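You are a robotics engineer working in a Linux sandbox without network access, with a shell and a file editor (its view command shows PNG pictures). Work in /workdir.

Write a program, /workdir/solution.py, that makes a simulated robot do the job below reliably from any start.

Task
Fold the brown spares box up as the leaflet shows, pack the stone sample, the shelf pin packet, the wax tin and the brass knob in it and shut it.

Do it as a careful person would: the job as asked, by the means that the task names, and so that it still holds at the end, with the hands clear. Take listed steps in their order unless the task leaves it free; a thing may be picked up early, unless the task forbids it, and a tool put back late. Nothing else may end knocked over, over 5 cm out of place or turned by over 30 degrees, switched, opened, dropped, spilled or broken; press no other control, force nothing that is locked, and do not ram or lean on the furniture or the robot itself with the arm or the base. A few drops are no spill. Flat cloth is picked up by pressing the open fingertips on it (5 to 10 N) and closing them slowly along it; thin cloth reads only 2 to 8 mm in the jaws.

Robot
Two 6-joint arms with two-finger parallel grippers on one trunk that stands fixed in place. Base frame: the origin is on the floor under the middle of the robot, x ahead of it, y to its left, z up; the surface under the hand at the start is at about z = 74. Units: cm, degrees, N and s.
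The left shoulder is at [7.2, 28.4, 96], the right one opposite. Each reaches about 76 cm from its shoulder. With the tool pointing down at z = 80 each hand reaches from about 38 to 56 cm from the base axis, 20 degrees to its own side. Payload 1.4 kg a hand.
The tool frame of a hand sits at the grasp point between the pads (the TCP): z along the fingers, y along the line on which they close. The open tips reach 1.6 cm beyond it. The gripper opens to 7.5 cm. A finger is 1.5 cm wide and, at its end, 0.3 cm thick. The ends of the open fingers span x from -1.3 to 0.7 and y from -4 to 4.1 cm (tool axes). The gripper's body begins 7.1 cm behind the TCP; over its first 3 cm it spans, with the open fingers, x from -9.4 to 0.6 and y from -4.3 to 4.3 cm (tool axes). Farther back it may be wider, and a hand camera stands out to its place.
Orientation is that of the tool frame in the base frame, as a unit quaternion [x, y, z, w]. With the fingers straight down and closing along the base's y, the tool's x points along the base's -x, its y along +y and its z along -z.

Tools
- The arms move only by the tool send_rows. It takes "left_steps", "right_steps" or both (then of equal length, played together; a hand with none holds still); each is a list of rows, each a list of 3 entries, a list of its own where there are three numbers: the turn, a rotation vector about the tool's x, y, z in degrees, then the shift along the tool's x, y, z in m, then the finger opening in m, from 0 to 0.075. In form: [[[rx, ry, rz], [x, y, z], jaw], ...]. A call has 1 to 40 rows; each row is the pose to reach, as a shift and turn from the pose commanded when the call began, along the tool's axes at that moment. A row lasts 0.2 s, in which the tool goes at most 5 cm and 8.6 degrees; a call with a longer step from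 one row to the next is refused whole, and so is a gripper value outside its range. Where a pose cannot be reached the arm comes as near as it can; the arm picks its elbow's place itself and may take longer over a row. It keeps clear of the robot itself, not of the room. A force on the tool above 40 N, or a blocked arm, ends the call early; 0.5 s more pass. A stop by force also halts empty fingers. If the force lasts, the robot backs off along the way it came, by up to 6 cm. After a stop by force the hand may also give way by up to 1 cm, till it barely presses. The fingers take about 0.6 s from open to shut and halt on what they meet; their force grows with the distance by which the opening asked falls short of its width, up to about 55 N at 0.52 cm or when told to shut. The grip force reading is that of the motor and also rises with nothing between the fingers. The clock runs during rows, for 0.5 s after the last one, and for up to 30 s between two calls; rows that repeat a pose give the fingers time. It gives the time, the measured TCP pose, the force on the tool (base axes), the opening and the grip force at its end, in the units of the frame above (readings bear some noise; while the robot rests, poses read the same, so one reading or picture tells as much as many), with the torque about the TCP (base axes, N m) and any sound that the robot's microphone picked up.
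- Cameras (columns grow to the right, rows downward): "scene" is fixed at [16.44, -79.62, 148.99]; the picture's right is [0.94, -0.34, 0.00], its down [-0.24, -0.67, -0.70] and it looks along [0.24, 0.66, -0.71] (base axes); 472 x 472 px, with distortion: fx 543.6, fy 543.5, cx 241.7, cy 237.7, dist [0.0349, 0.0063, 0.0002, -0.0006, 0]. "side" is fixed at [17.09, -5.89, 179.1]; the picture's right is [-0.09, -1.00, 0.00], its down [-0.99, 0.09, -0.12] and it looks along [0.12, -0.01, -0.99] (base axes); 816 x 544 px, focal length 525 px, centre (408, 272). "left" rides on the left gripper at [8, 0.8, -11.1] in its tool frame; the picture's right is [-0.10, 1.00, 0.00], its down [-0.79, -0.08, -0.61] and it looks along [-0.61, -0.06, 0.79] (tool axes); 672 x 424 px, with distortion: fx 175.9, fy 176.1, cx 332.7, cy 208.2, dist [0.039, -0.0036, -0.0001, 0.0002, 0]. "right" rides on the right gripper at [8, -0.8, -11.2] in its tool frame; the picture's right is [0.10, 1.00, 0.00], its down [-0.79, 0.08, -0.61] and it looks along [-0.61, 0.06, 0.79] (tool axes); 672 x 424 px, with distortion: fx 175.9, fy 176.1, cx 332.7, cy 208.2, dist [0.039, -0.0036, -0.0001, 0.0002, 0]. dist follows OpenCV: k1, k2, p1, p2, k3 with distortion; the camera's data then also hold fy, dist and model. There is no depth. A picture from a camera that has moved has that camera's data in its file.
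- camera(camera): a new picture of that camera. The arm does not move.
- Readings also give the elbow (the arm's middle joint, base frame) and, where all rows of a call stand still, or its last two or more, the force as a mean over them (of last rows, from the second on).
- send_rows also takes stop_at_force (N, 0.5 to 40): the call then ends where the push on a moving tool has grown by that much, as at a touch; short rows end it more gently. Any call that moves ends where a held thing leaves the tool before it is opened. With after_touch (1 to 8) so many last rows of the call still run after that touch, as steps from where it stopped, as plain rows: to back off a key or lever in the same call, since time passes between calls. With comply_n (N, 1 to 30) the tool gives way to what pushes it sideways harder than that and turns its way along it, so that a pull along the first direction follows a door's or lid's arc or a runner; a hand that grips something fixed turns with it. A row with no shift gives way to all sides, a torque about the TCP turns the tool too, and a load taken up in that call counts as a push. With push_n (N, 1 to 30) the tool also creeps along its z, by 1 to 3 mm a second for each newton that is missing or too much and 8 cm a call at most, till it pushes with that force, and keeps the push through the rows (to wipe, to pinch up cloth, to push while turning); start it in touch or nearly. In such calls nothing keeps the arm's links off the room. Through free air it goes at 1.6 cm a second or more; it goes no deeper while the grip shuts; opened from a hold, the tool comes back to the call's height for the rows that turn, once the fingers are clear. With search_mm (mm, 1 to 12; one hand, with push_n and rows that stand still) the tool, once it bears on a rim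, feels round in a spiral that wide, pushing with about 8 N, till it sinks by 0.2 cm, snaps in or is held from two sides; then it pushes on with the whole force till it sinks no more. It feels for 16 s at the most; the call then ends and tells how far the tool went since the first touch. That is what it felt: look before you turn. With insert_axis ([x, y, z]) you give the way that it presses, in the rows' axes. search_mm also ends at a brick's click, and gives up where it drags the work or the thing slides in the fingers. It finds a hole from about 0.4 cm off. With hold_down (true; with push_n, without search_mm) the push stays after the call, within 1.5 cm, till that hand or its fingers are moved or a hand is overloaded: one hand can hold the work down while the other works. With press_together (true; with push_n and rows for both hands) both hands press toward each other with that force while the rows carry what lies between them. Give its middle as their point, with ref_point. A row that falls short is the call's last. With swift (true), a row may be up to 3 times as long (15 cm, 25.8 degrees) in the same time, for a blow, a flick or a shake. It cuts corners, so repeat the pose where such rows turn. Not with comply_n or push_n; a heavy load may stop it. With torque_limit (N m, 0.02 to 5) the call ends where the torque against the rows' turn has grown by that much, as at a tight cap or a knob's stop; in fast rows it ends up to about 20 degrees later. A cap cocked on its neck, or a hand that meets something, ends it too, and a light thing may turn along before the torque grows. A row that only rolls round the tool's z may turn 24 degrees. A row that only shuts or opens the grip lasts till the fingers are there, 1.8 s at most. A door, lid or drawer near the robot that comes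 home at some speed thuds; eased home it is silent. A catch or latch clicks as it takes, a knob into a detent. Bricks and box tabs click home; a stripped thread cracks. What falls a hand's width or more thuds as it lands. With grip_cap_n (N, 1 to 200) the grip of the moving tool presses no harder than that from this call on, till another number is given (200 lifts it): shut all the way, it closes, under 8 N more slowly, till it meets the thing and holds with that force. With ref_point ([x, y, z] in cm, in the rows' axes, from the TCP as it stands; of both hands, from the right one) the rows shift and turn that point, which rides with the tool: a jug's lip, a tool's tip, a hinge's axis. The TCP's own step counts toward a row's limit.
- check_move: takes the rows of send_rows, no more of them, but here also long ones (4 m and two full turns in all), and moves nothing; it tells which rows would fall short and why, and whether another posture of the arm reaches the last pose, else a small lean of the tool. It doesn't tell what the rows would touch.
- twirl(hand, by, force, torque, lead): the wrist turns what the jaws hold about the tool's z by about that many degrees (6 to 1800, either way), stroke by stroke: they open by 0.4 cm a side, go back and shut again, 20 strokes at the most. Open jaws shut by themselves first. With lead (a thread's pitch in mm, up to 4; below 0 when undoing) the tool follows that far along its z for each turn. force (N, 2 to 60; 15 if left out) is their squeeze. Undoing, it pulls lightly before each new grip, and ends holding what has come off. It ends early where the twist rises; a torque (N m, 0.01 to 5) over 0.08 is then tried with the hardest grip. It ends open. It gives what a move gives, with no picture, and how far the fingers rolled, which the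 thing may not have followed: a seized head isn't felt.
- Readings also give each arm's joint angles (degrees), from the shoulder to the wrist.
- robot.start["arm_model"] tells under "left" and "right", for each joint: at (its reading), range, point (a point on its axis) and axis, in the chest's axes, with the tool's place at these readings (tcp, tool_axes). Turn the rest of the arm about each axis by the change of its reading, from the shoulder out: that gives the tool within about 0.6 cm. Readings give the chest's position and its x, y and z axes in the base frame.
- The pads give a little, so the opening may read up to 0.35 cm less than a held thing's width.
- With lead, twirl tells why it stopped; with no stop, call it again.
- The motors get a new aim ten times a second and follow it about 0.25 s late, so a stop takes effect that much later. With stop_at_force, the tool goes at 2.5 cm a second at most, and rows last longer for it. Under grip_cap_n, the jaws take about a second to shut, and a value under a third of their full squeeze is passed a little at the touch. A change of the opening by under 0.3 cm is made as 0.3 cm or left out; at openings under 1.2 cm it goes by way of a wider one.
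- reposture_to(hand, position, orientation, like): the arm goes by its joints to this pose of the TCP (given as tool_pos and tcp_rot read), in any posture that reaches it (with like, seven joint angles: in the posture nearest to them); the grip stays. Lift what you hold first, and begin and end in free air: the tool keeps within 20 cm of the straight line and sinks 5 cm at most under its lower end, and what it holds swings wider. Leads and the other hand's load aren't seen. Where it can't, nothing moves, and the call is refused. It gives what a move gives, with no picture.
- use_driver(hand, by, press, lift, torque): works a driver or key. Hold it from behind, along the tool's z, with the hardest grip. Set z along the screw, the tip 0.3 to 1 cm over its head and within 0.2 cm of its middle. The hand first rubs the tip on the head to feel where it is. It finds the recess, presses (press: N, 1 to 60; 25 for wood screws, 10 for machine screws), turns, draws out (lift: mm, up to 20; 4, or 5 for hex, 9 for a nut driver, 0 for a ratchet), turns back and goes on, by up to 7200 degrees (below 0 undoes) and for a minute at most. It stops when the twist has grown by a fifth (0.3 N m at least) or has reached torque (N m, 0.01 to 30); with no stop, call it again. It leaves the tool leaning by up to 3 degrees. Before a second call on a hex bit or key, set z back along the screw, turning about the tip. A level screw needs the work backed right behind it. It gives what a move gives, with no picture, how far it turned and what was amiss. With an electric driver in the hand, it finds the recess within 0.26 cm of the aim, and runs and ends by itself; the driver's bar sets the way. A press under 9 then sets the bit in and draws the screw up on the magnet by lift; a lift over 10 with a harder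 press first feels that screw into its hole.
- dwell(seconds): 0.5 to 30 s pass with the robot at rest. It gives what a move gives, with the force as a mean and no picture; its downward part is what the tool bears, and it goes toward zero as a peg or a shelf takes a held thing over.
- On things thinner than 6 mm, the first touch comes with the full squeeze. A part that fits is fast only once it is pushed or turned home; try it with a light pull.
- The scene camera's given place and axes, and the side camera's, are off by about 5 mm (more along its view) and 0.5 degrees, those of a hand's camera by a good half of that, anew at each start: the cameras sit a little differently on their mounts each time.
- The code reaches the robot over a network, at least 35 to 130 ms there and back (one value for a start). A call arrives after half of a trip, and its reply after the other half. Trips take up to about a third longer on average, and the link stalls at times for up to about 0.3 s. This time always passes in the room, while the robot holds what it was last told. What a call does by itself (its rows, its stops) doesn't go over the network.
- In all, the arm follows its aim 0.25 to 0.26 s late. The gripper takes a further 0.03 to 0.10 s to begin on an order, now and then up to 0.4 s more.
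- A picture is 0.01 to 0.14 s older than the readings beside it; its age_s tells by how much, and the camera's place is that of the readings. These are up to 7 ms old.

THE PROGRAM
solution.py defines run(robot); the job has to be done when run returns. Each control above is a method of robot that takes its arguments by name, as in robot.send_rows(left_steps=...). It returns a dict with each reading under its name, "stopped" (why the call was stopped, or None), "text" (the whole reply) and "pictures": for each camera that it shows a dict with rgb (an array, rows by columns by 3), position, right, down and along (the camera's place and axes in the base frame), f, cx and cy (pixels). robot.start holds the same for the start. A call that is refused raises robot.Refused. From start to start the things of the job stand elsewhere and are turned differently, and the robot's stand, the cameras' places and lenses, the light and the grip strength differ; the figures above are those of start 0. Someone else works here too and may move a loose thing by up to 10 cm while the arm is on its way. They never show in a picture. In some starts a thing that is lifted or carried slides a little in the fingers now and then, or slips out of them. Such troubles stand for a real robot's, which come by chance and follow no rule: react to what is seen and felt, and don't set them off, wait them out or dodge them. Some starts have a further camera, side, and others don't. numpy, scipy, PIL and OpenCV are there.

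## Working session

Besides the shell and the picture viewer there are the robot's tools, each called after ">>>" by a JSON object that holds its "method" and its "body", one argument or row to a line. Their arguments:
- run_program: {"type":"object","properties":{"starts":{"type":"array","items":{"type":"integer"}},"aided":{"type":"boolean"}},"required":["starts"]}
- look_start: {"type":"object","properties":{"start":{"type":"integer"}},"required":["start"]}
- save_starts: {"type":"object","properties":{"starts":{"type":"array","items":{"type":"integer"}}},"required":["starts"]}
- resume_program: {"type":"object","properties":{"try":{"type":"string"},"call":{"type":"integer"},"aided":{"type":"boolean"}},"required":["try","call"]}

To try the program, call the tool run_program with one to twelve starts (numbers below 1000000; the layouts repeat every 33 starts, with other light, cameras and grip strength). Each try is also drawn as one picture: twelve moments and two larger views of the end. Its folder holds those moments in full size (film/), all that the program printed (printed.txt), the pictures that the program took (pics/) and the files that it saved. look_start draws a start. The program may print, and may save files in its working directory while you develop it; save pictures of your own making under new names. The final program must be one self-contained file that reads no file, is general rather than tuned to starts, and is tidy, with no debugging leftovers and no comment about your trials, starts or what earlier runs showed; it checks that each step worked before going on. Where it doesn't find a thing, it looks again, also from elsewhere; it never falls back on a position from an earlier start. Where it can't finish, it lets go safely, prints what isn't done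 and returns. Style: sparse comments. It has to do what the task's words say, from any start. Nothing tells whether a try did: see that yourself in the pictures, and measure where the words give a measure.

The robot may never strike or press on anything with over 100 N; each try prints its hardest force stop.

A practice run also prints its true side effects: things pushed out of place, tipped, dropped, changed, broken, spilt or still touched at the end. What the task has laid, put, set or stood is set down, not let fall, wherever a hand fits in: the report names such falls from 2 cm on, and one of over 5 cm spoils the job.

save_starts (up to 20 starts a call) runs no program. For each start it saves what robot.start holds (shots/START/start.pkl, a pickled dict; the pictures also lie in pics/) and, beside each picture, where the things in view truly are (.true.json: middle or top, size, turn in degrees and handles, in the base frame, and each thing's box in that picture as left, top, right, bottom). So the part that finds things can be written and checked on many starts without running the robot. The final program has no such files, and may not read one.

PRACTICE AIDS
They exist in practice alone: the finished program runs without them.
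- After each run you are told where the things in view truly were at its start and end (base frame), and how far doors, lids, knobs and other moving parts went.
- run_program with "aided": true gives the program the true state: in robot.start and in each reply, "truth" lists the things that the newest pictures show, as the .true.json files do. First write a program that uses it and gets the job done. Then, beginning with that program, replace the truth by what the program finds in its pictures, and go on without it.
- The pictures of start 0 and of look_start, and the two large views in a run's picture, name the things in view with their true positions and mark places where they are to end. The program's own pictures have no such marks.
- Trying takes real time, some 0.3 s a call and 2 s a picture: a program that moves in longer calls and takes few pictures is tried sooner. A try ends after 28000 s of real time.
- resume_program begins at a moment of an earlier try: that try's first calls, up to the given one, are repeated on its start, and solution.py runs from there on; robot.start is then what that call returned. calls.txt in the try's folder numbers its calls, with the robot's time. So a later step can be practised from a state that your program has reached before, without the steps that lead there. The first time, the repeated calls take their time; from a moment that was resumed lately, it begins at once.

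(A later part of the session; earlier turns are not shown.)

View /workdir/v/a.png

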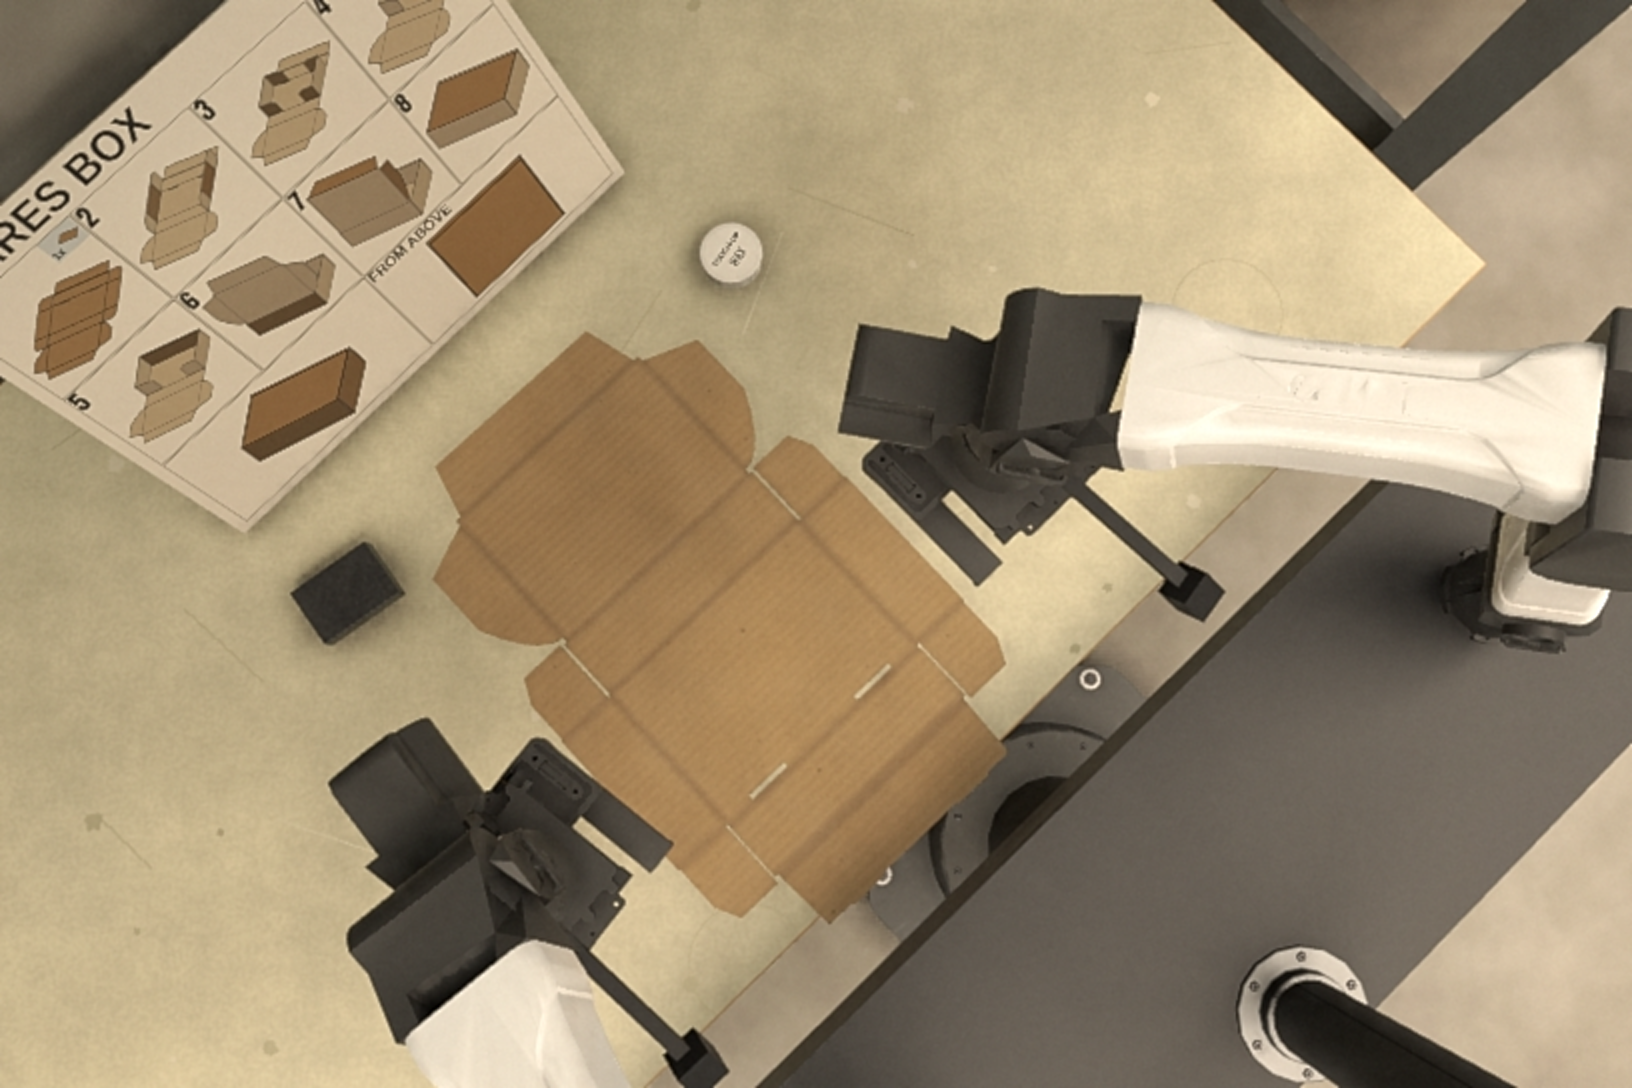

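View /workdir/v/b.png

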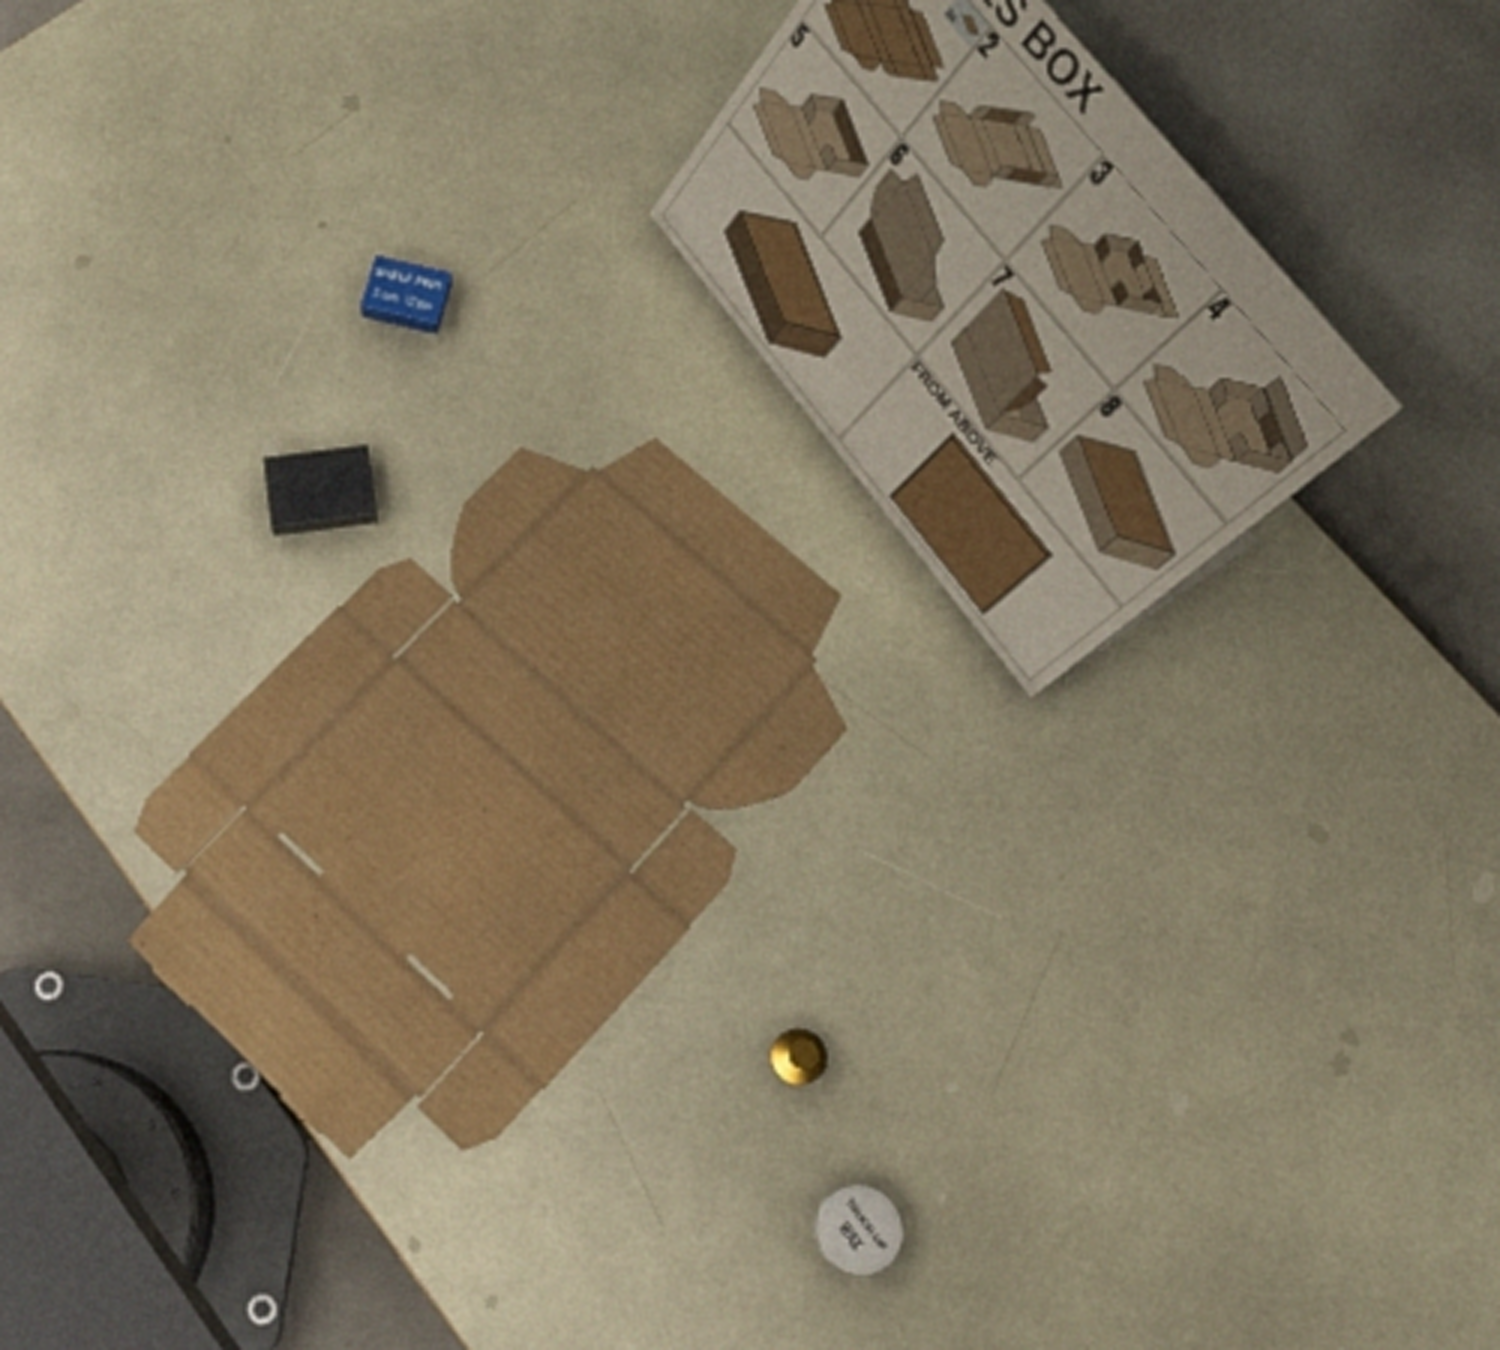

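```bash
cd /workdir; cat > solution.py <<'E'
import numpy as np, os, time, sys, json
from scipy.spatial.transform import Rotation as Rot
import cv2

def run(robot):
    print(os.getcwd(), sys.argv, [a for a in dir(robot) if not a.startswith('_')])
    s=robot.start
    print([k for k in s])
    print(json.dumps(s.get('truth'))[:3000])
    t=time.time()
    R=Rot.from_euler('y',180-35,degrees=True)
    r=robot.reposture_to(hand='left',position=[62,8,104],orientation=R.as_quat().tolist())
    print(time.time()-t,r['text'],list(r['pictures']))
    t=time.time()
    r=robot.camera(camera='left')
    print(time.time()-t,r['text'],list(r['pictures']), list(r))
    t=time.time()
    r=robot.send_rows(left_steps=[[[0,0,0],[0,0,0.01*i],0.075] for i in range(1,6)])
    print(time.time()-t,r['text'],list(r['pictures']), list(r))
    print(json.dumps(r.get('truth'))[:3000])
    t=time.time()
    r=robot.camera(camera='left')
    r=robot.camera(camera='scene')
    print(time.time()-t)
    r=robot.check_move(left_steps=[[[0,0,0],[0,0,0.1*i],0.075] for i in range(1,6)])
    print(r)
E
```

```text
(no output)
```

>>> {"method": "run_program", "body": {
  "starts": [5],
  "aided": true
}}

```text
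start 5: the program crashed; ended at 0 s after 1 calls; force stops 0; side effects: none; picture: runs/003_start5/film.png
truly, at the start (base frame, cm): brown spares box middle [37.8, 10.6, 74.1], turned -90.0 degrees; stone sample middle [64.6, 30.1, 74.9], turned -8.0 degrees; brown spares box inside top [37.9, 10.6, 74.2], turned -90.0 degrees; shelf pin packet middle [37.6, 34.4, 74.9], turned 95.0 degrees; wax tin middle [63.8, -10.4, 74.9], turned -78.0 degrees; brass knob middle [40.5, -21.9, 75.0], turned 108.0 degrees; brown spares box left front ear middle [28.2, 23.4, 74.1], turned to -0.0 degrees (shut 90.0, open 0.0); brown spares box left side middle [37.9, 23.3, 74.1], turned to 0.0 degrees (shut 90.0, open 0.0); brown spares box right front ear middle [28.0, -2.0, 74.1], turned to -0.0 degrees (shut 90.0, open 0.0); brown spares box right side middle [37.7, -2.1, 74.1], turned to 0.0 degrees (shut 90.0, open 0.0); brown spares box left back ear middle [47.4, 23.2, 74.1], turned to 0.0 degrees (shut 90.0, open 0.0); brown spares box right back ear middle [47.2, -2.1, 74.1], turned to 0.0 degrees (shut 90.0, open 0.0); brown spares box front wall middle [28.2, 10.7, 74.1], turned to -0.0 degrees (shut 90.0, open 0.0); brown spares box wall top middle [25.4, 10.7, 74.1], turned to -0.0 degrees (shut 90.0, open 0.0); brown spares box inner wall middle [22.6, 10.7, 74.1], turned to -0.0 degrees (shut 90.0, open 0.0); brown spares box back wall middle [47.3, 10.5, 74.1], turned to -0.0 degrees (shut 90.0, open 0.0)
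truly, at the end (base frame, cm): brown spares box middle [37.8, 10.6, 74.1], turned -90.0 degrees; stone sample middle [64.6, 30.1, 74.9], turned -8.0 degrees; brown spares box inside top [37.9, 10.6, 74.2], turned -90.0 degrees; shelf pin packet middle [37.6, 34.4, 74.9], turned 95.0 degrees; wax tin middle [63.8, -10.4, 74.9], turned -78.0 degrees; brass knob middle [40.5, -21.9, 75.0], turned 108.0 degrees; brown spares box left front ear middle [28.2, 23.4, 74.1], turned to -0.0 degrees (shut 90.0, open 0.0); brown spares box left side middle [37.9, 23.3, 74.1], turned to 0.0 degrees (shut 90.0, open 0.0); brown spares box right front ear middle [28.0, -2.0, 74.1], turned to -0.0 degrees (shut 90.0, open 0.0); brown spares box right side middle [37.7, -2.1, 74.1], turned to 0.0 degrees (shut 90.0, open 0.0); brown spares box left back ear middle [47.4, 23.2, 74.1], turned to 0.0 degrees (shut 90.0, open 0.0); brown spares box right back ear middle [47.2, -2.1, 74.1], turned to 0.0 degrees (shut 90.0, open 0.0); brown spares box front wall middle [28.2, 10.7, 74.1], turned to -0.0 degrees (shut 90.0, open 0.0); brown spares box wall top middle [25.4, 10.7, 74.1], turned to -0.0 degrees (shut 90.0, open 0.0); brown spares box inner wall middle [22.6, 10.7, 74.1], turned to -0.0 degrees (shut 90.0, open 0.0); brown spares box back wall middle [47.3, 10.5, 74.1], turned to -0.0 degrees (shut 90.0, open 0.0)
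truly, parts that move: brown spares box left front ear turns from 90 (shut) to 0 (open) degrees: -0 at the start, -0 to -0 on the way, -0 at the end; brown spares box left side turns from 90 (shut) to 0 (open) degrees: 0 at the start, 0 to 0 on the way, 0 at the end; brown spares box right front ear turns from 90 (shut) to 0 (open) degrees: -0 at the start, -0 to -0 on the way, -0 at the end; brown spares box right side turns from 90 (shut) to 0 (open) degrees: 0 at the start, 0 to 0 on the way, 0 at the end; brown spares box left back ear turns from 90 (shut) to 0 (open) degrees: 0 at the start, 0 to 0 on the way, 0 at the end; brown spares box right back ear turns from 90 (shut) to 0 (open) degrees: 0 at the start, 0 to 0 on the way, 0 at the end; brown spares box front wall turns from 90 (shut) to 0 (open) degrees: -0 at the start, -0 to -0 on the way, -0 at the end; brown spares box wall top turns from 90 (shut) to 0 (open) degrees: -0 at the start, -0 to -0 on the way, -0 at the end
": [0.01, 1.0, 0.0], "pivot": [31.1, 23.4, 74.1], "now": -0.0, "shut_open": [90.0, 0.0]}, {"name": "brown spares box left side", "centre": [37.9, 23.3, 74.1], "moves": "turns", "axis": [1.0, -0.01, 0.0], "pivot": [37.8, 20.7, 74.1], "now": 0.0, "shut_open": [90.0, 0.0]}, {"name": "brown spares box right front ear", "centre": [28.0, -2.0, 74.1], "handles": [[25.8, -1.6, 74.1]], "moves": "turns", "axis": [0.01, 1.0, 0.0], "pivot": [31.0, -2.1, 74.1], "now": -0.0, "shut_open": [90.0, 0.0]}, {"name": "brown spares box right side", "centre": [37.7, -2.1, 74.1], "moves": "turns", "axis": [-1.0, 0.01, 0.0], "pivot": [37.7, 0.5, 74.1], "now": 0.0, "shut_open": [90.0, 0.0]}, {"name": "brown spares box left back ear", "centre": [47.4, 23.2, 74.1], "handles": [[49.5, 22.1, 74.1]], "moves": "turns",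 "axis": [-0.01, -1.0, 0.0], "pivot": [44.6, 23.3, 74.1], "now": 0.0, "shut_open": [90.0, 0.0]}, {"name": "brown spares box right back ear", "centre": [47.2, -2.1, 74.1], "handles": [[49.3, -1.7, 74.1]], "moves": "turns", "axis": [-0.01, -1.0, 0.0], "pivot": [44.4, -2.2, 74.1], "now": 0.0, "shut_open": [90.0, 0.0]}, {"name": "brown spares box front wall", "centre": [28.2, 10.7, 74.1], "moves": "turns", "axis": [0.01, 1.0, 0.0], "pivot": [30.8, 10.7, 74.1], "now": -0.0, "shut_open": [90.0, 0.0]}, {"name": "brown spares box wall top", "centre": [25.4, 10.7, 74.1], "moves": "turns", "axis": [0.01, 1.0, 0.0], "pivot": [25.6, 10.7, 74.1], "now": -0.0, "shut_open": [90.0, 0.0]}, {"name": "brown spares box inner wall", "centre": [22.6, 10.7, 74.1], "handles": [[20.8, 10.7, 74.1]], "moves": "turns", "axis": [0.01, 1.0, 0.0], "pivot": [25.1, 10.7, 74.1], "now": -0.0, "shut_open": [90.0, 0.0]}, {"name": "brown spares box back wall", "centre": [47.3, 10.5, 74.1], "moves": "turns", "axis": [-0.01, -1.0, 0.0], "pivot": [44.7, 10.6, 74.1], "now": -0.0, "shut_open": [90.0, 0.0]}]
Traceback (most recent call last):
  File "solution.py", line 12, in run
    r=robot.reposture_to(hand='left',position=[62,8,104],orientation=R.as_quat().tolist())
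Refused: it found no way there; nothing moved
```

```bash
cd /workdir; ls -R runs | head -40; head -c 700 runs/003_start5/printed.txt; cat runs/003_start5/calls.txt
```

```text
runs:
003_start5

runs/003_start5:
film
film.png
pics
printed.txt
solution.py

runs/003_start5/film:
00_0s.png
01_0s.png
02_0s.png
03_0s.png
04_0s.png
05_0s.png
06_0s.png
07_0s.png
08_0s.png
09_0s.png
10_0s.png
11_0s.png

runs/003_start5/pics:
000_left.json
000_left.png
000_right.json
000_right.png
000_scene.json
000_scene.png
000_side.json
000_side.png
['stopped', 'text', 't', 'left_tool_pos', 'left_tcp_rot', 'left_force', 'left_wrist_torque', 'left_gripper_width', 'left_grip_force', 'left_joint angles', 'left_elbow', 'right_tool_pos', 'right_tcp_rot', 'right_force', 'right_wrist_torque', 'right_gripper_width', 'right_grip_force', 'right_joint angles', 'right_elbow', 'chest position', 'chest axes', 'truth', 'pictures', 'arm_model']
[{"name": "brown spares box", "centre": [37.8, 10.6, 74.1], "size": [20.2, 13.9, 0.2], "yaw": -90.0, "tilt": 0, "foot_top_z": [74.0, 74.2]}, {"name": "stone sample", "centre": [64.6, 30.1, 74.9], "size": [5.0, 7.0, 1.8], "yaw": -8.0, "tilcat: runs/003_start5/calls.txt: No such file or directory
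```

```bash
mkdir -p /workdir/dev; cd /workdir; cat > dev/kin.py <<'E'
import numpy as np
from scipy.spatial.transform import Rotation as Rot

def rv(v):
    v=np.asarray(v,float); a=np.linalg.norm(v)
    if a<1e-12: return np.eye(3)
    k=v/a; K=np.array([[0,-k[2],k[1]],[k[2],0,-k[0]],[-k[1],k[0],0]])
    return np.eye(3)+np.sin(a)*K+(1-np.cos(a))*K@K
def logR(R): return Rot.from_matrix(R).as_rotvec()
def T(R=None,p=(0,0,0)):
    M=np.eye(4)
    if R is not None: M[:3,:3]=R
    M[:3,3]=p; return M
def Rx(d): return rv([np.radians(d),0,0])
def Ry(d): return rv([0,np.radians(d),0])
def Rz(d): return rv([0,0,np.radians(d)])
inv=np.linalg.inv
IDX=[0,1,3,4,5,6]
class Kin:
    def __init__(s,m,chest):
        s.at=np.array(m['at'])[IDX]; s.rng=np.array(m['range'])[IDX]
        s.pt=np.array(m['point'])[IDX]+chest; ax=np.array(m['axis'])[IDX]; s.ax=ax/np.linalg.norm(ax,axis=1)[:,None]
        R=np.array(m['tool_axes']).T; u,_,vt=np.linalg.svd(R)
        s.M=T(u@vt,np.array(m['tcp'])+chest)
    def fk(s,q,full=False):
        A=np.eye(4); ax=[];pt=[];As=[]
        for i in range(6):
            ax.append(A[:3,:3]@s.ax[i]); pt.append(A[:3,:3]@s.pt[i]+A[:3,3])
            R=rv(s.ax[i]*np.radians(q[i]-s.at[i])); A=A@T(R,s.pt[i]-R@s.pt[i]); As.append(A)
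        P=A@s.M
        if not full: return P
        ax=np.array(ax);pt=np.array(pt)
        J=np.vstack([np.cross(ax,P[:3,3]-pt).T,ax.T])
        return P,J,pt
    def ik(s,P,q0,n=40):
        q=np.array(q0,float)
        for i in range(n):
            C,J,_=s.fk(q,True)
            e=np.r_[P[:3,3]-C[:3,3],15*logR(P[:3,:3]@C[:3,:3].T)]
            if np.linalg.norm(e)<0.01: break
            J=J.copy();J[3:]*=15
            d=np.linalg.solve(J.T@J+1.0*np.eye(6),J.T@e)
            d*=min(1,0.4/np.abs(d).max())
            q=np.clip(q+np.degrees(d),s.rng[:,0],s.rng[:,1])
        return q,np.linalg.norm(e)
E
cat > dev/t1.py <<'E'
import pickle,sys
from kin import *
np.set_printoptions(precision=2,suppress=True,linewidth=160)
d=pickle.load(open('../shots/5/start.pkl','rb'))
K={h:Kin(d['arm_model'][h],np.array(d['chest position'])) for h in ('left','right')}
for h in K:
    k=K[h]
    print(k.at, k.fk(k.at)[:3,3],d[h+'_tool_pos'])
    P,J,pt=k.fk([0,0,90,0,90,0],True)
    print(P,'\n',pt,'\n',J[3:].T)
k=K['left']
# reach maps
for name,R in [('down',Ry(180)),('down yaw-45',Rz(-45)@Ry(180)),('down yaw-90',Rz(-90)@Ry(180)),('fwd30',Ry(150)),('back30',Ry(210)),('inw45',Rx(-45)@Ry(180)),('inw45 yaw-90',Rz(-90)@Ry(135)),('yaw 180',Rz(-179)@Ry(180))]:
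    print(name, R[:,2])
    for x in range(70,15,-5):
        row=''
        for y in range(50,-35,-5):
            ok=False
            for q0 in ([40,30,70,70,90,40],[40,30,70,70,90,-90]):
                q,e=k.ik(T(R,[x,y,75.6]),q0)
                ok|=e<0.1
                if ok: break
            row+='#' if ok else '.'
        print('  ',x,row)
E
cd dev; python3 t1.py
```

```text
[  5.18   8.74 101.69  69.13  90.37   4.79] [32.74 27.33 95.09] [32.73, 27.32, 95.1]
[[ -0.    -0.     1.    56.54]
 [  0.     1.     0.    30.01]
 [ -1.     0.    -0.   123.98]
 [  0.     0.     0.     1.  ]] 
 [[  6.01  30.01  91.9 ]
 [  8.01  30.01  95.99]
 [  8.01  30.   122.39]
 [ 32.51  30.   128.39]
 [ 39.91  30.01 132.34]
 [ 43.44  30.01 128.38]] 
 [[ 0.  0. -1.]
 [ 0.  1.  0.]
 [ 0.  1. -0.]
 [ 0.  1.  0.]
 [ 0. -0.  1.]
 [-1. -0.  0.]]
[34.95 22.75 83.57 73.14 89.48 34.39] [32.37 -8.35 95.17] [32.35, -8.35, 95.19]
[[ -0.    -0.     1.    56.54]
 [  0.     1.     0.   -29.99]
 [ -1.     0.    -0.   123.99]
 [  0.     0.     0.     1.  ]] 
 [[  6.01 -29.99  91.9 ]
 [  8.01 -29.99  95.99]
 [  8.01 -29.99 122.39]
 [ 32.51 -29.99 128.39]
 [ 39.91 -29.99 132.34]
 [ 43.44 -30.   128.39]] 
 [[ 0.  0.  1.]
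 [-0.  1.  0.]
 [-0.  1.  0.]
 [-0.  1.  0.]
 [-0.  0. -1.]
 [ 1.  0. -0.]]
down [ 0.  0. -1.]
   70 .................
   65 .................
   60 .................
   55 ...###...........
   50 #########........
   45 ###########......
   40 ############.....
   35 #############....
   30 ##############...
   25 ##############...
   20 ###############..
down yaw-45 [ 0. -0. -1.]
   70 .................
   65 .................
   60 .................
   55 .#####...........
   50 #########........
   45 ###########......
   40 ############.....
   35 ############.....
   30 #############....
   25 ##############...
   20 ##############...
down yaw-90 [ 0. -0. -1.]
   70 .................
   65 .................
   60 .................
   55 ########.........
   50 ##########.......
   45 ###########......
   40 ############.....
   35 #############....
   30 .############....
   25 ..############...
   20 ..############...
fwd30 [ 0.5   0.   -0.87]
   70 .................
   65 .#######.........
   60 ##########.......
   55 ############.....
   50 #############....
   45 #############....
   40 ##############...
   35 ##############...
   30 ###############..
   25 ###############..
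   20 ###...#########..
back30 [-0.5   0.   -0.87]
   70 .................
   65 .................
   60 .................
   55 .................
   50 .................
   45 .................
   40 ..#####..........
   35 ##########.......
   30 ###########......
   25 #############....
   20 #############....
inw45 [ 0.   -0.71 -0.71]
   70 .................
   65 .................
   60 .................
   55 ......####.......
   50 ....#########....
   45 ..############...
   40 .###############.
   35 ################.
   30 #################
   25 #################
   20 #################
inw45 yaw-90 [ 0.   -0.71 -0.71]
   70 .................
   65 .................
   60 .......##........
   55 ...#########.....
   50 ...###########...
   45 ...############..
   40 ....############.
   35 ....############.
   30 ....#############
   25 .....############
   20 .....############
yaw 180 [-0. -0. -1.]
   70 .................
   65 .................
   60 .................
   55 .................
   50 .................
   45 .................
   40 .................
   35 .............#...
   30 ...........###...
   25 ..........#####..
   20 ........#######..
```

```bash
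cd /workdir; cat > dev/base.py <<'E'
import numpy as np, time, pickle, json, os
from kin import *
np.set_printoptions(precision=2,suppress=True,linewidth=170)
HANDS=('left','right')
def interp(A,B,f):
    return T(rv(f*logR(B[:3,:3]@A[:3,:3].T))@A[:3,:3],A[:3,3]+f*(B[:3,3]-A[:3,3]))
def dist(A,B):
    return np.linalg.norm(A[:3,3]-B[:3,3]),np.degrees(np.linalg.norm(logR(B[:3,:3]@A[:3,:3].T)))
class Bot:
    def __init__(s,robot):
        s.r=robot; s.last=robot.start; s.log=[]
        am=robot.start.get('arm_model') or pickle.load(open('/workdir/shots/5/start.pkl','rb'))['arm_model']
        s.kin={h:Kin(am[h],np.array(robot.start['chest position'])) for h in HANDS}
        s.cmd={h:s.meas(h) for h in HANDS}; s.jaw={h:round(robot.start[h+'_gripper_width'],1) for h in HANDS}
        s.n=0; s.truth={}; s.note(robot.start)
        ck=None
    def note(s,r):
        if 'left_tool_pos' in r: s.last=r
        for t in r.get('truth',[]) or []: s.truth[t['name'].replace('brown spares box ','')]=t
        return r
    def meas(s,h): return T(Rot.from_quat(s.last[h+'_tcp_rot']).as_matrix(),s.last[h+'_tool_pos'])
    def q(s,h): return np.array(s.last[h+'_joint angles'])[IDX]
    def force(s,h): return np.array(s.last[h+'_force'])
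    def repose(s,h,P):
        s.n+=1
        r=s.note(s.r.reposture_to(hand=h,position=P[:3,3].tolist(),orientation=Rot.from_matrix(P[:3,:3]).as_quat().tolist()))
        s.cmd[h]=P.copy(); return r
    def rows(s,paths,**kw):
        n=max(len(p) for p in paths.values())
        for a in range(0,n,40):
            arg={};end={}
            for h,p in paths.items():
                C=s.cmd[h]; rows=[]
                for i in range(a,min(n,a+40)):
                    P,j=p[min(i,len(p)-1)]; D=inv(C)@P
                    rows.append([np.degrees(logR(D[:3,:3])).tolist(),(D[:3,3]/100).tolist(),float(np.clip(j,0,7.5))/100])
                arg[h+'_steps']=rows; end[h]=(P,j)
            s.n+=1
            r=s.note(s.r.send_rows(**arg,**kw))
            for h,(P,j) in end.items(): s.cmd[h]=P.copy(); s.jaw[h]=j
            s.log.append(dict(n=s.n,cmd={h:s.cmd[h].copy() for h in HANDS},r={k:v for k,v in r.items() if k!='pictures'}))
            if r['stopped']:
                print('STOP',r['stopped'])
                for h in paths: s.cmd[h]=s.meas(h)
                break
        return r
    def path(s,h,pts,jaw=None,v=3.0,w=7.0,hold=0):
        out=[];A=s.cmd[h];j=s.jaw[h] if jaw is None else jaw
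        for B in pts:
            d,a=dist(A,B); n=max(1,int(np.ceil(max(d/v,a/w))))
            out+=[(interp(A,B,(i+1)/n),j) for i in range(n)]; A=B
        return out+[(A,j)]*hold
    def go(s,h,*pts,jaw=None,v=3.0,w=7.0,hold=0,**kw):
        return s.rows({h:s.path(h,pts,jaw,v,w,hold)},**kw)
    def err(s,h,P=None):
        P=s.cmd[h] if P is None else P; M=s.meas(h)
        return M[:3,3]-P[:3,3],np.degrees(logR(M[:3,:3]@P[:3,:3].T))
    def pic(s,c,name=None):
        s.n+=1
        r=s.note(s.r.camera(camera=c)); p=r['pictures'][c]
        if name: pickle.dump(dict(p=p,cam=c,last={k:v for k,v in s.last.items() if k!='pictures'},truth=dict(s.truth)),open(name+'.pkl','wb'))
        return p
    def angles(s):
        return ' '.join(f"{''.join(w[0] for w in n.split()).upper() if len(n.split())>1 else n}:{t['now']:.0f}" for n,t in s.truth.items() if 'now' in t)
    def save(s): pickle.dump(s.log,open('log.pkl','wb'))
E
cat > solution.py <<'E'
import sys; sys.path.insert(0,'/workdir/dev')
import exp
def run(robot):
    exp.run(robot)
E
cat > dev/exp.py <<'E'
from base import *
def run(robot):
    b=Bot(robot)
    def rep(h,tag):
        print(tag,h,'err',*b.err(h),'F',b.force(h),'t',b.last['t'])
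    t=time.time()
    r=b.go('right',T(Ry(180),[35,-30,95])); print(time.time()-t,r['text'],list(r['pictures']),list(r),len(r['truth']))
    rep('right','a')
    r=b.go('left',T(Rz(-20)@Ry(150),[58,12,102])); rep('left','leaf')
    t=time.time(); b.pic('left','leaf1'); print(time.time()-t)
    r=b.go('left',T(Rz(-20)@Ry(140),[65,6,104])); rep('left','leaf')
    b.pic('left','leaf2')
    i=0
    for p in ([35,15,92],[35,15,82],[35,12,82],[35,11,82],[35,10.5,82],[35,11,82],[35,11,81],[35,11,81.5],[35,11,82.5],[40,5,82],[42,20,82],[28,5,82]):
        t=time.time()
        b.go('left',T(Ry(180),p),hold=1); rep('left',str(p)+' %.1f'%(time.time()-t))
        if i in (0,1,9,10,11): b.pic('left',f'v{i}')
        i+=1
    b.go('left',T(Ry(180),[35,15,90]),jaw=0,hold=3)
    b.go('right',T(Rz(70)@Ry(140),[35,-3,86]))
    b.pic('right','g1');b.pic('left','g2');b.pic('scene','g3')
    b.go('right',T(Rz(90)@Ry(130),[36,5,82]))
    b.pic('right','g4')
    b.save()
E
```

```text
(no output)
```

>>> {"method": "run_program", "body": {
  "starts": [5],
  "aided": true
}}

```text
start 5: the program ran to its end; ended at 29 s after 29 calls; force stops 0; side effects: none; picture: runs/004_start5/film.png
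truly, at the start (base frame, cm): brown spares box middle [37.8, 10.6, 74.1], turned -90.0 degrees; stone sample middle [64.6, 30.1, 74.9], turned -8.0 degrees; brown spares box inside top [37.9, 10.6, 74.2], turned -90.0 degrees; shelf pin packet middle [37.6, 34.4, 74.9], turned 95.0 degrees; wax tin middle [63.8, -10.4, 74.9], turned -78.0 degrees; brass knob middle [40.5, -21.9, 75.0], turned 108.0 degrees; brown spares box left front ear middle [28.2, 23.4, 74.1], turned to -0.0 degrees (shut 90.0, open 0.0); brown spares box left side middle [37.9, 23.3, 74.1], turned to 0.0 degrees (shut 90.0, open 0.0); brown spares box right front ear middle [28.0, -2.0, 74.1], turned to -0.0 degrees (shut 90.0, open 0.0); brown spares box right side middle [37.7, -2.1, 74.1], turned to 0.0 degrees (shut 90.0, open 0.0); brown spares box left back ear middle [47.4, 23.2, 74.1], turned to 0.0 degrees (shut 90.0, open 0.0); brown spares box right back ear middle [47.2, -2.1, 74.1], turned to 0.0 degrees (shut 90.0, open 0.0); brown spares box front wall middle [28.2, 10.7, 74.1], turned to -0.0 degrees (shut 90.0, open 0.0); brown spares box wall top middle [25.4, 10.7, 74.1], turned to -0.0 degrees (shut 90.0, open 0.0); brown spares box inner wall middle [22.6, 10.7, 74.1], turned to -0.0 degrees (shut 90.0, open 0.0); brown spares box back wall middle [47.3, 10.5, 74.1], turned to -0.0 degrees (shut 90.0, open 0.0)
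truly, at the end (base frame, cm): brown spares box middle [37.8, 10.6, 74.1], turned -90.0 degrees; stone sample middle [64.6, 30.1, 74.9], turned -8.0 degrees; brown spares box inside top [37.9, 10.6, 74.2], turned -90.0 degrees; shelf pin packet middle [37.6, 34.4, 74.9], turned 95.0 degrees; wax tin middle [63.8, -10.4, 74.9], turned -78.0 degrees; brass knob middle [40.5, -21.9, 75.0], turned 108.0 degrees; brown spares box right side middle [37.7, -2.1, 74.1], turned to 0.0 degrees (shut 90.0, open 0.0); brown spares box right front ear middle [28.0, -2.0, 74.1], turned to -0.0 degrees (shut 90.0, open 0.0); brown spares box front wall middle [28.2, 10.7, 74.1], turned to -0.0 degrees (shut 90.0, open 0.0); brown spares box wall top middle [25.4, 10.7, 74.1], turned to -0.0 degrees (shut 90.0, open 0.0); brown spares box right back ear middle [47.2, -2.1, 74.1], turned to 0.0 degrees (shut 90.0, open 0.0); brown spares box back wall middle [47.3, 10.5, 74.1], turned to -0.0 degrees (shut 90.0, open 0.0); brown spares box inner wall middle [22.6, 10.7, 74.1], turned to -0.0 degrees (shut 90.0, open 0.0); brown spares box left front ear middle [28.2, 23.4, 74.1], turned to -0.0 degrees (shut 90.0, open 0.0); brown spares box left side middle [37.9, 23.3, 74.1], turned to 0.0 degrees (shut 90.0, open 0.0); brown spares box lid middle [56.5, 10.5, 74.1], turned to -0.0 degrees (shut 90.0, open 0.0)
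truly, parts that move: brown spares box left front ear turns from 90 (shut) to 0 (open) degrees: -0 at the start, -0 to -0 on the way, -0 at the end; brown spares box left side turns from 90 (shut) to 0 (open) degrees: 0 at the start, 0 to 0 on the way, 0 at the end; brown spares box right front ear turns from 90 (shut) to 0 (open) degrees: -0 at the start, -0 to -0 on the way, -0 at the end; brown spares box right side turns from 90 (shut) to 0 (open) degrees: 0 at the start, 0 to 0 on the way, 0 at the end; brown spares box left back ear turns from 90 (shut) to 0 (open) degrees: 0 at the start, 0 to 0 on the way, 0 at the end; brown spares box right back ear turns from 90 (shut) to 0 (open) degrees: 0 at the start, 0 to 0 on the way, 0 at the end; brown spares box front wall turns from 90 (shut) to 0 (open) degrees: -0 at the start, -0 to -0 on the way, -0 at the end; brown spares box wall top turns from 90 (shut) to 0 (open) degrees: -0 at the start, -0 to -0 on the way, -0 at the end
.004]
left_force: [0.2, 0.7, -0.3]
left_wrist_torque: [0.0, 0.03, -0.01]
left_gripper_width: 7.5
left_grip_force: 0.1
left_joint angles: [5.2, 8.7, 0.0, 101.7, 69.1, 90.4, 4.8]
left_elbow: [12.01, 29.49, 122.11]
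right_tool_pos: [34.8, -29.81, 95.08]
right_tcp_rot: [0.011, 1.0, -0.002, -0.003]
right_force: [-2.8, -0.2, -1.7]
right_wrist_torque: [0.02, 0.03, -0.03]
right_gripper_width: 7.5
right_grip_force: 0.0
right_joint angles: [0.2, 13.7, 0.0, 96.0, 70.6, 90.2, 1.5]
right_elbow: [14.19, -30.01, 121.71]
right joints allow a turn about the tool's z of: [120.0, -120.0]
chest position: [0.01, 0.01, 95.99]
chest axes: [[1.0, 0.0, 0.0], [0.0, 1.0, 0.0], [0.0, 0.0, 1.0]] [] ['stopped', 'text', 't', 'left_tool_pos', 'left_tcp_rot', 'left_force', 'left_wrist_torque', 'left_gripper_width', 'left_grip_force', 'left_joint angles', 'left_elbow', 'right_tool_pos', 'right_tcp_rot', 'right_force', 'right_wrist_torque', 'right_gripper_width', 'right_grip_force', 'right_joint angles', 'right_elbow', "right joints allow a turn about the tool's z of", 'chest position', 'chest axes', 'truth', 'pictures'] 16
a right err [-0.2   0.19  0.08] [-0.23  0.34 -1.26] F [-2.8 -0.2 -1.7] t 2.2
leaf left err [-2.51  1.68 -0.58] [0.41 2.43 2.72] F [-2.5 -0.3  1. ] t 4.9
0.6402661800384521
leaf left err [-9.49  7.62 -2.57] [ 3.7  11.77  2.36] F [-0.7  0.7  0.4] t 5.8
[35, 15, 92] 2.0 left err [-11.52   6.99   4.33] [ 4.02 11.71  1.61] F [ 3.  -0.6  0.5] t 9.1
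[35, 15, 82] 1.0 left err [-13.97   7.71   4.8 ] [ 4.25 12.41  1.72] F [-0.7  0.5  2.1] t 10.7
[35, 12, 82] 0.7 left err [-13.83   7.79   4.58] [ 4.13 12.17  1.38] F [-1.5  0.3  0.6] t 11.7
[35, 11, 82] 0.8 left err [-13.78   7.73   4.51] [ 4.13 12.17  1.61] F [-2.6  1.2 -0.3] t 12.7
[35, 10.5, 82] 0.7 left err [-13.8    7.76   4.44] [ 4.25 12.17  1.72] F [-1.   1.1  0.2] t 13.6
[35, 11, 82] 0.6 left err [-13.77   7.57   4.42] [ 4.25 12.29  2.3 ] F [ 2.5 -1.5  0.4] t 14.6
[35, 11, 81] 0.7 left err [-14.     7.67   4.65] [ 4.14 12.18  2.3 ] F [-0.3 -0.2  1.4] t 15.5
[35, 11, 81.5] 0.5 left err [-13.72   7.56   4.32] [ 3.9  11.71  2.41] F [-0.5  0.1 -1.8] t 16.5
[35, 11, 82.5] 0.5 left err [-13.54   7.47   4.24] [ 3.9  11.83  2.41] F [-0.4 -0.4 -1.8] t 17.5
[40, 5, 82] 1.0 left err [-13.53   7.91   2.97] [ 3.79 11.48  1.61] F [-2.5  2.6 -0.4] t 18.8
[42, 20, 82] 1.1 left err [-14.31   7.69   3.55] [ 3.56 12.64  2.64] F [ 3.2 -0.1 -0.9] t 20.8
[28, 5, 82] 1.0 left err [-10.48  10.56   5.02] [ 3.79 11.6   1.03] F [ 2.3 -0.3 -0.8] t 22.6
```

```bash
cd /workdir; cat > dev/vw.py <<'E'
import pickle,sys,cv2,numpy as np,glob
def load(run,name):
    d=glob.glob(f'/workdir/runs/{int(run):03d}_*')[0]
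    return pickle.load(open(f'{d}/{name}.pkl','rb'))
def img(run,name): return np.ascontiguousarray(load(run,name)['p']['rgb'][:,:,::-1])
def sheet(ims,cols,out='/workdir/v/a.png',scale=1):
    h=max(i.shape[0] for i in ims);w=max(i.shape[1] for i in ims)
    ims=[cv2.copyMakeBorder(i,0,h-i.shape[0],0,w-i.shape[1],0) for i in ims]
    while len(ims)%cols: ims.append(np.zeros_like(ims[0]))
    S=np.vstack([np.hstack(ims[i:i+cols]) for i in range(0,len(ims),cols)])
    if scale!=1: S=cv2.resize(S,None,fx=scale,fy=scale,interpolation=cv2.INTER_CUBIC if scale>1 else cv2.INTER_AREA)
    cv2.imwrite(out,S)
if __name__=='__main__':
    run=sys.argv[1];cols=int(sys.argv[2]);scale=float(sys.argv[3])
    ims=[]
    for n in sys.argv[4:]:
        im=img(run,n); cv2.putText(im,n,(5,20),0,0.6,(0,255,255),2); ims.append(im)
    sheet(ims,cols,scale=scale)
E
python3 dev/vw.py 4 2 1 leaf1 leaf2 g1 g4; ls runs/004_start5; head -5 runs/004_start5/calls.txt | cut -c1-300
```

```text
calls.txt
film
film.png
g1.pkl
g2.pkl
g3.pkl
g4.pkl
leaf1.pkl
leaf2.pkl
log.pkl
pics
printed.txt
solution.py
v0.pkl
v1.pkl
v10.pkl
v11.pkl
v9.pkl
1 2.2 s send_rows
2 4.9 s send_rows
3 5.0 s camera
4 5.8 s send_rows
5 5.9 s camera
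```

View /workdir/v/a.png

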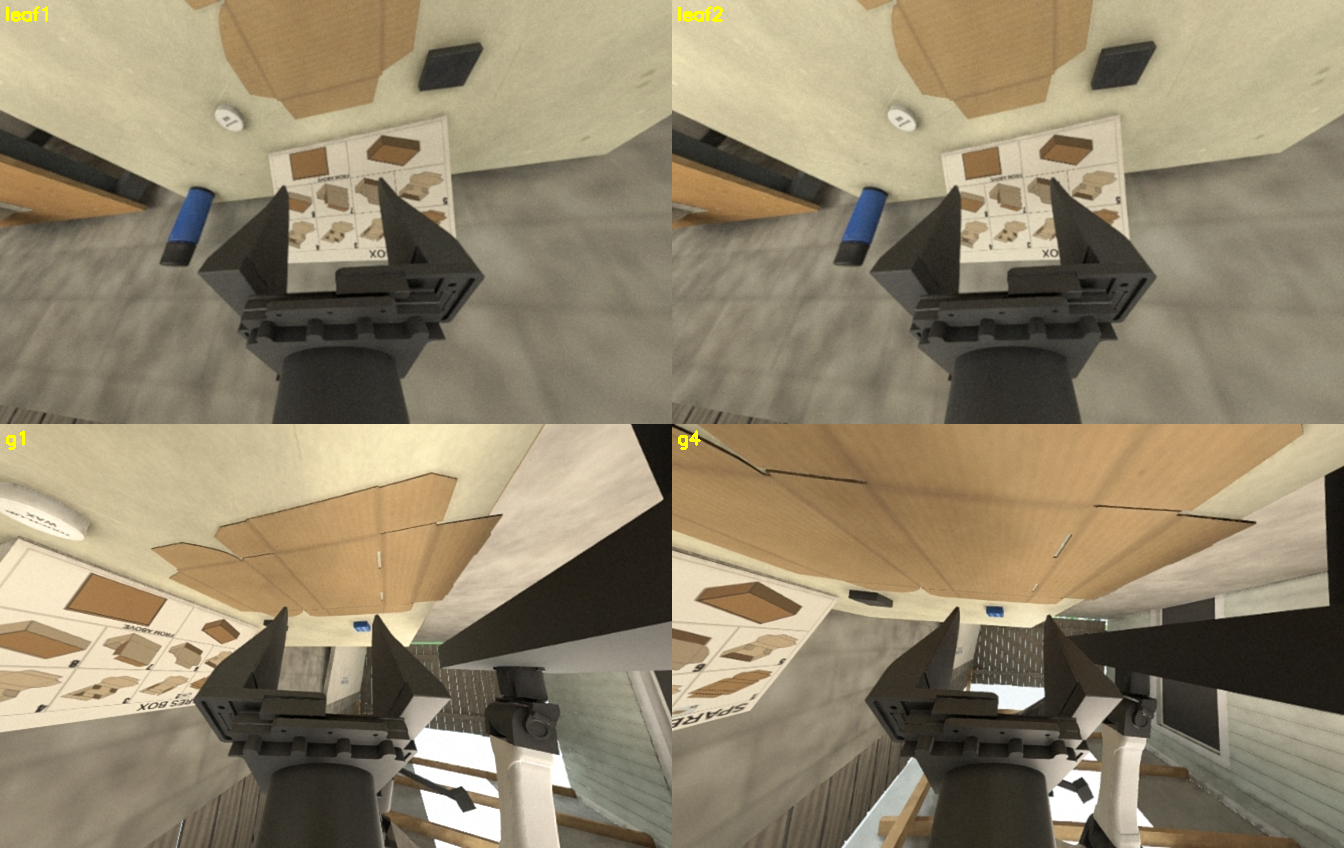

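```bash
cd /workdir; cat > dev/cam.py <<'E'
import numpy as np,cv2
class Cam:
    def __init__(s,p):
        s.img=p.get('rgb'); s.f=p['f']; s.fy=p.get('fy',p['f']); s.cx=p['cx']; s.cy=p['cy']
        s.dist=np.array(p.get('dist',[0,0,0,0,0]),float)
        R=np.array([p['right'],p['down'],p['along']],float).T; u,_,vt=np.linalg.svd(R)
        s.T=np.eye(4); s.T[:3,:3]=u@vt; s.T[:3,3]=p['position']
    def pix(s,c):
        z=np.maximum(c[...,2],1e-3); x=c[...,0]/z; y=c[...,1]/z
        k1,k2,p1,p2,k3=s.dist; r2=np.minimum(x*x+y*y,7.0); g=1+r2*(k1+r2*(k2+r2*k3))
        return np.stack([s.f*(x*g+2*p1*x*y+p2*(r2+2*x*x))+s.cx,s.fy*(y*g+p1*(r2+2*y*y)+2*p2*x*y)+s.cy],-1)
    def proj(s,X,Tc=None):
        Tc=s.T if Tc is None else Tc
        return s.pix((np.asarray(X,float)-Tc[:3,3])@Tc[:3,:3])
    def rays(s,uv):
        uv=np.asarray(uv,float); xd=(uv[...,0]-s.cx)/s.f; yd=(uv[...,1]-s.cy)/s.fy; x=xd.copy();y=yd.copy()
        k1,k2,p1,p2,k3=s.dist
        for _ in range(8):
            r2=x*x+y*y; g=1+r2*(k1+r2*(k2+r2*k3))
            x,y=(xd-2*p1*x*y-p2*(r2+2*x*x))/g,(yd-p1*(r2+2*y*y)-2*p2*x*y)/g
        return np.stack([x,y,np.ones_like(x)],-1)
    def ground(s,uv,z,Tc=None):
        Tc=s.T if Tc is None else Tc
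        d=s.rays(uv)@Tc[:3,:3].T
        return Tc[:3,3]+d*((z-Tc[2,3])/d[...,2:3])
    def sample(s,X,Tc=None):
        uv=s.proj(X,Tc).astype(np.float32)
        return cv2.remap(s.img,uv[...,0],uv[...,1],cv2.INTER_CUBIC)
E
cat > dev/t2.py <<'E'
import pickle,json,glob,sys
from kin import *
from cam import *
def truth(s):
    th={}
    for f in sorted(glob.glob(f'/workdir/shots/{s}/pics/*.true.json')):
        for t in json.load(open(f))['things']: th[t['name'].replace('brown spares box ','')]=t
    return th
def boxT(th):
    b=th['brown spares box']; return T(Rz(b['yaw']+90),[*b['centre'][:2],74.0])
if __name__=='__main__':
    # rectified blank: X from front to back, Y across
    S=20
    X,Y=np.meshgrid(np.arange(-21,33,1/S),np.arange(18,-18,-1/S))
    ims=[]
    for s in range(33):
        d=pickle.load(open(f'../shots/{s}/start.pkl','rb')); c=Cam(d['pictures']['side']); B=boxT(truth(s))
        P=np.stack([X,Y,X*0+0.15],-1)@B[:3,:3].T+B[:3,3]
        ims.append(c.sample(P))
    ref=cv2.cvtColor(ims[11],cv2.COLOR_RGB2LAB)
    def feat(im):
        im=im.astype(np.float32)+1; f=(im[...,0]-im[...,1])/im.sum(2); return f
    fr=cv2.GaussianBlur(feat(ims[11]),(0,0),4); out=[]; Ws=[]
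    for s,im in enumerate(ims):
        f=cv2.GaussianBlur(feat(im),(0,0),4)
        mask=(cv2.erode((im.mean(2)>60).astype(np.uint8),np.ones((25,25))))
        W=np.eye(2,3,dtype=np.float32)
        try: cc,W=cv2.findTransformECC(fr,f,W,cv2.MOTION_AFFINE,(3,60,1e-5),mask,5)
        except Exception as e: continue
        if cc>0.9:
            out.append(cv2.warpAffine(im,W,im.shape[1::-1],flags=cv2.INTER_LINEAR+cv2.WARP_INVERSE_MAP)); Ws.append(W)
    print(len(out),np.median(Ws,0))
    W=np.median(Ws,0)
    M=np.median(np.array(out),0).astype(np.uint8)
    M=cv2.warpAffine(M,W,M.shape[1::-1])
    np.save('../v/blank.npy',M)
    M=np.clip((M.astype(float)-40)*1.6,0,255).astype(np.uint8)[:,:,::-1]
    M=cv2.resize(M,None,fx=1.6,fy=1.6,interpolation=cv2.INTER_CUBIC)
    for x in range(-20,33,2):
        u=int((x+21)*S*1.6); cv2.line(M,(u,0),(u,12),(0,0,255)); cv2.putText(M,str(x),(u-8,26),0,0.45,(255,0,0))
    for y in range(-16,18,2):
        v=int((18-y)*S*1.6); cv2.line(M,(0,v),(12,v),(0,0,255)); cv2.putText(M,str(y),(14,v+4),0,0.45,(255,0,0))
    cv2.imwrite('../v/b.png',M)
    d=pickle.load(open(f'../shots/16/start.pkl','rb')); a=d['pictures']['side']['rgb'][0:180,340:600,::-1]
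    d=pickle.load(open(f'../shots/1/start.pkl','rb')); b=d['pictures']['side']['rgb'][0:180,345:605,::-1]
    d=pickle.load(open(f'../shots/4/start.pkl','rb')); c=d['pictures']['scene']['rgb'][40:330,0:190,::-1]
    cv2.imwrite('../v/a.png',cv2.resize(a,None,fx=5,fy=5,interpolation=cv2.INTER_CUBIC))
E
cd dev; python3 t2.py
```

```text
22 [[ 1.0007432e+00 -4.6186089e-03  8.5817509e+00]
 [ 3.3254970e-03  1.0051913e+00 -1.8916292e-02]]
```

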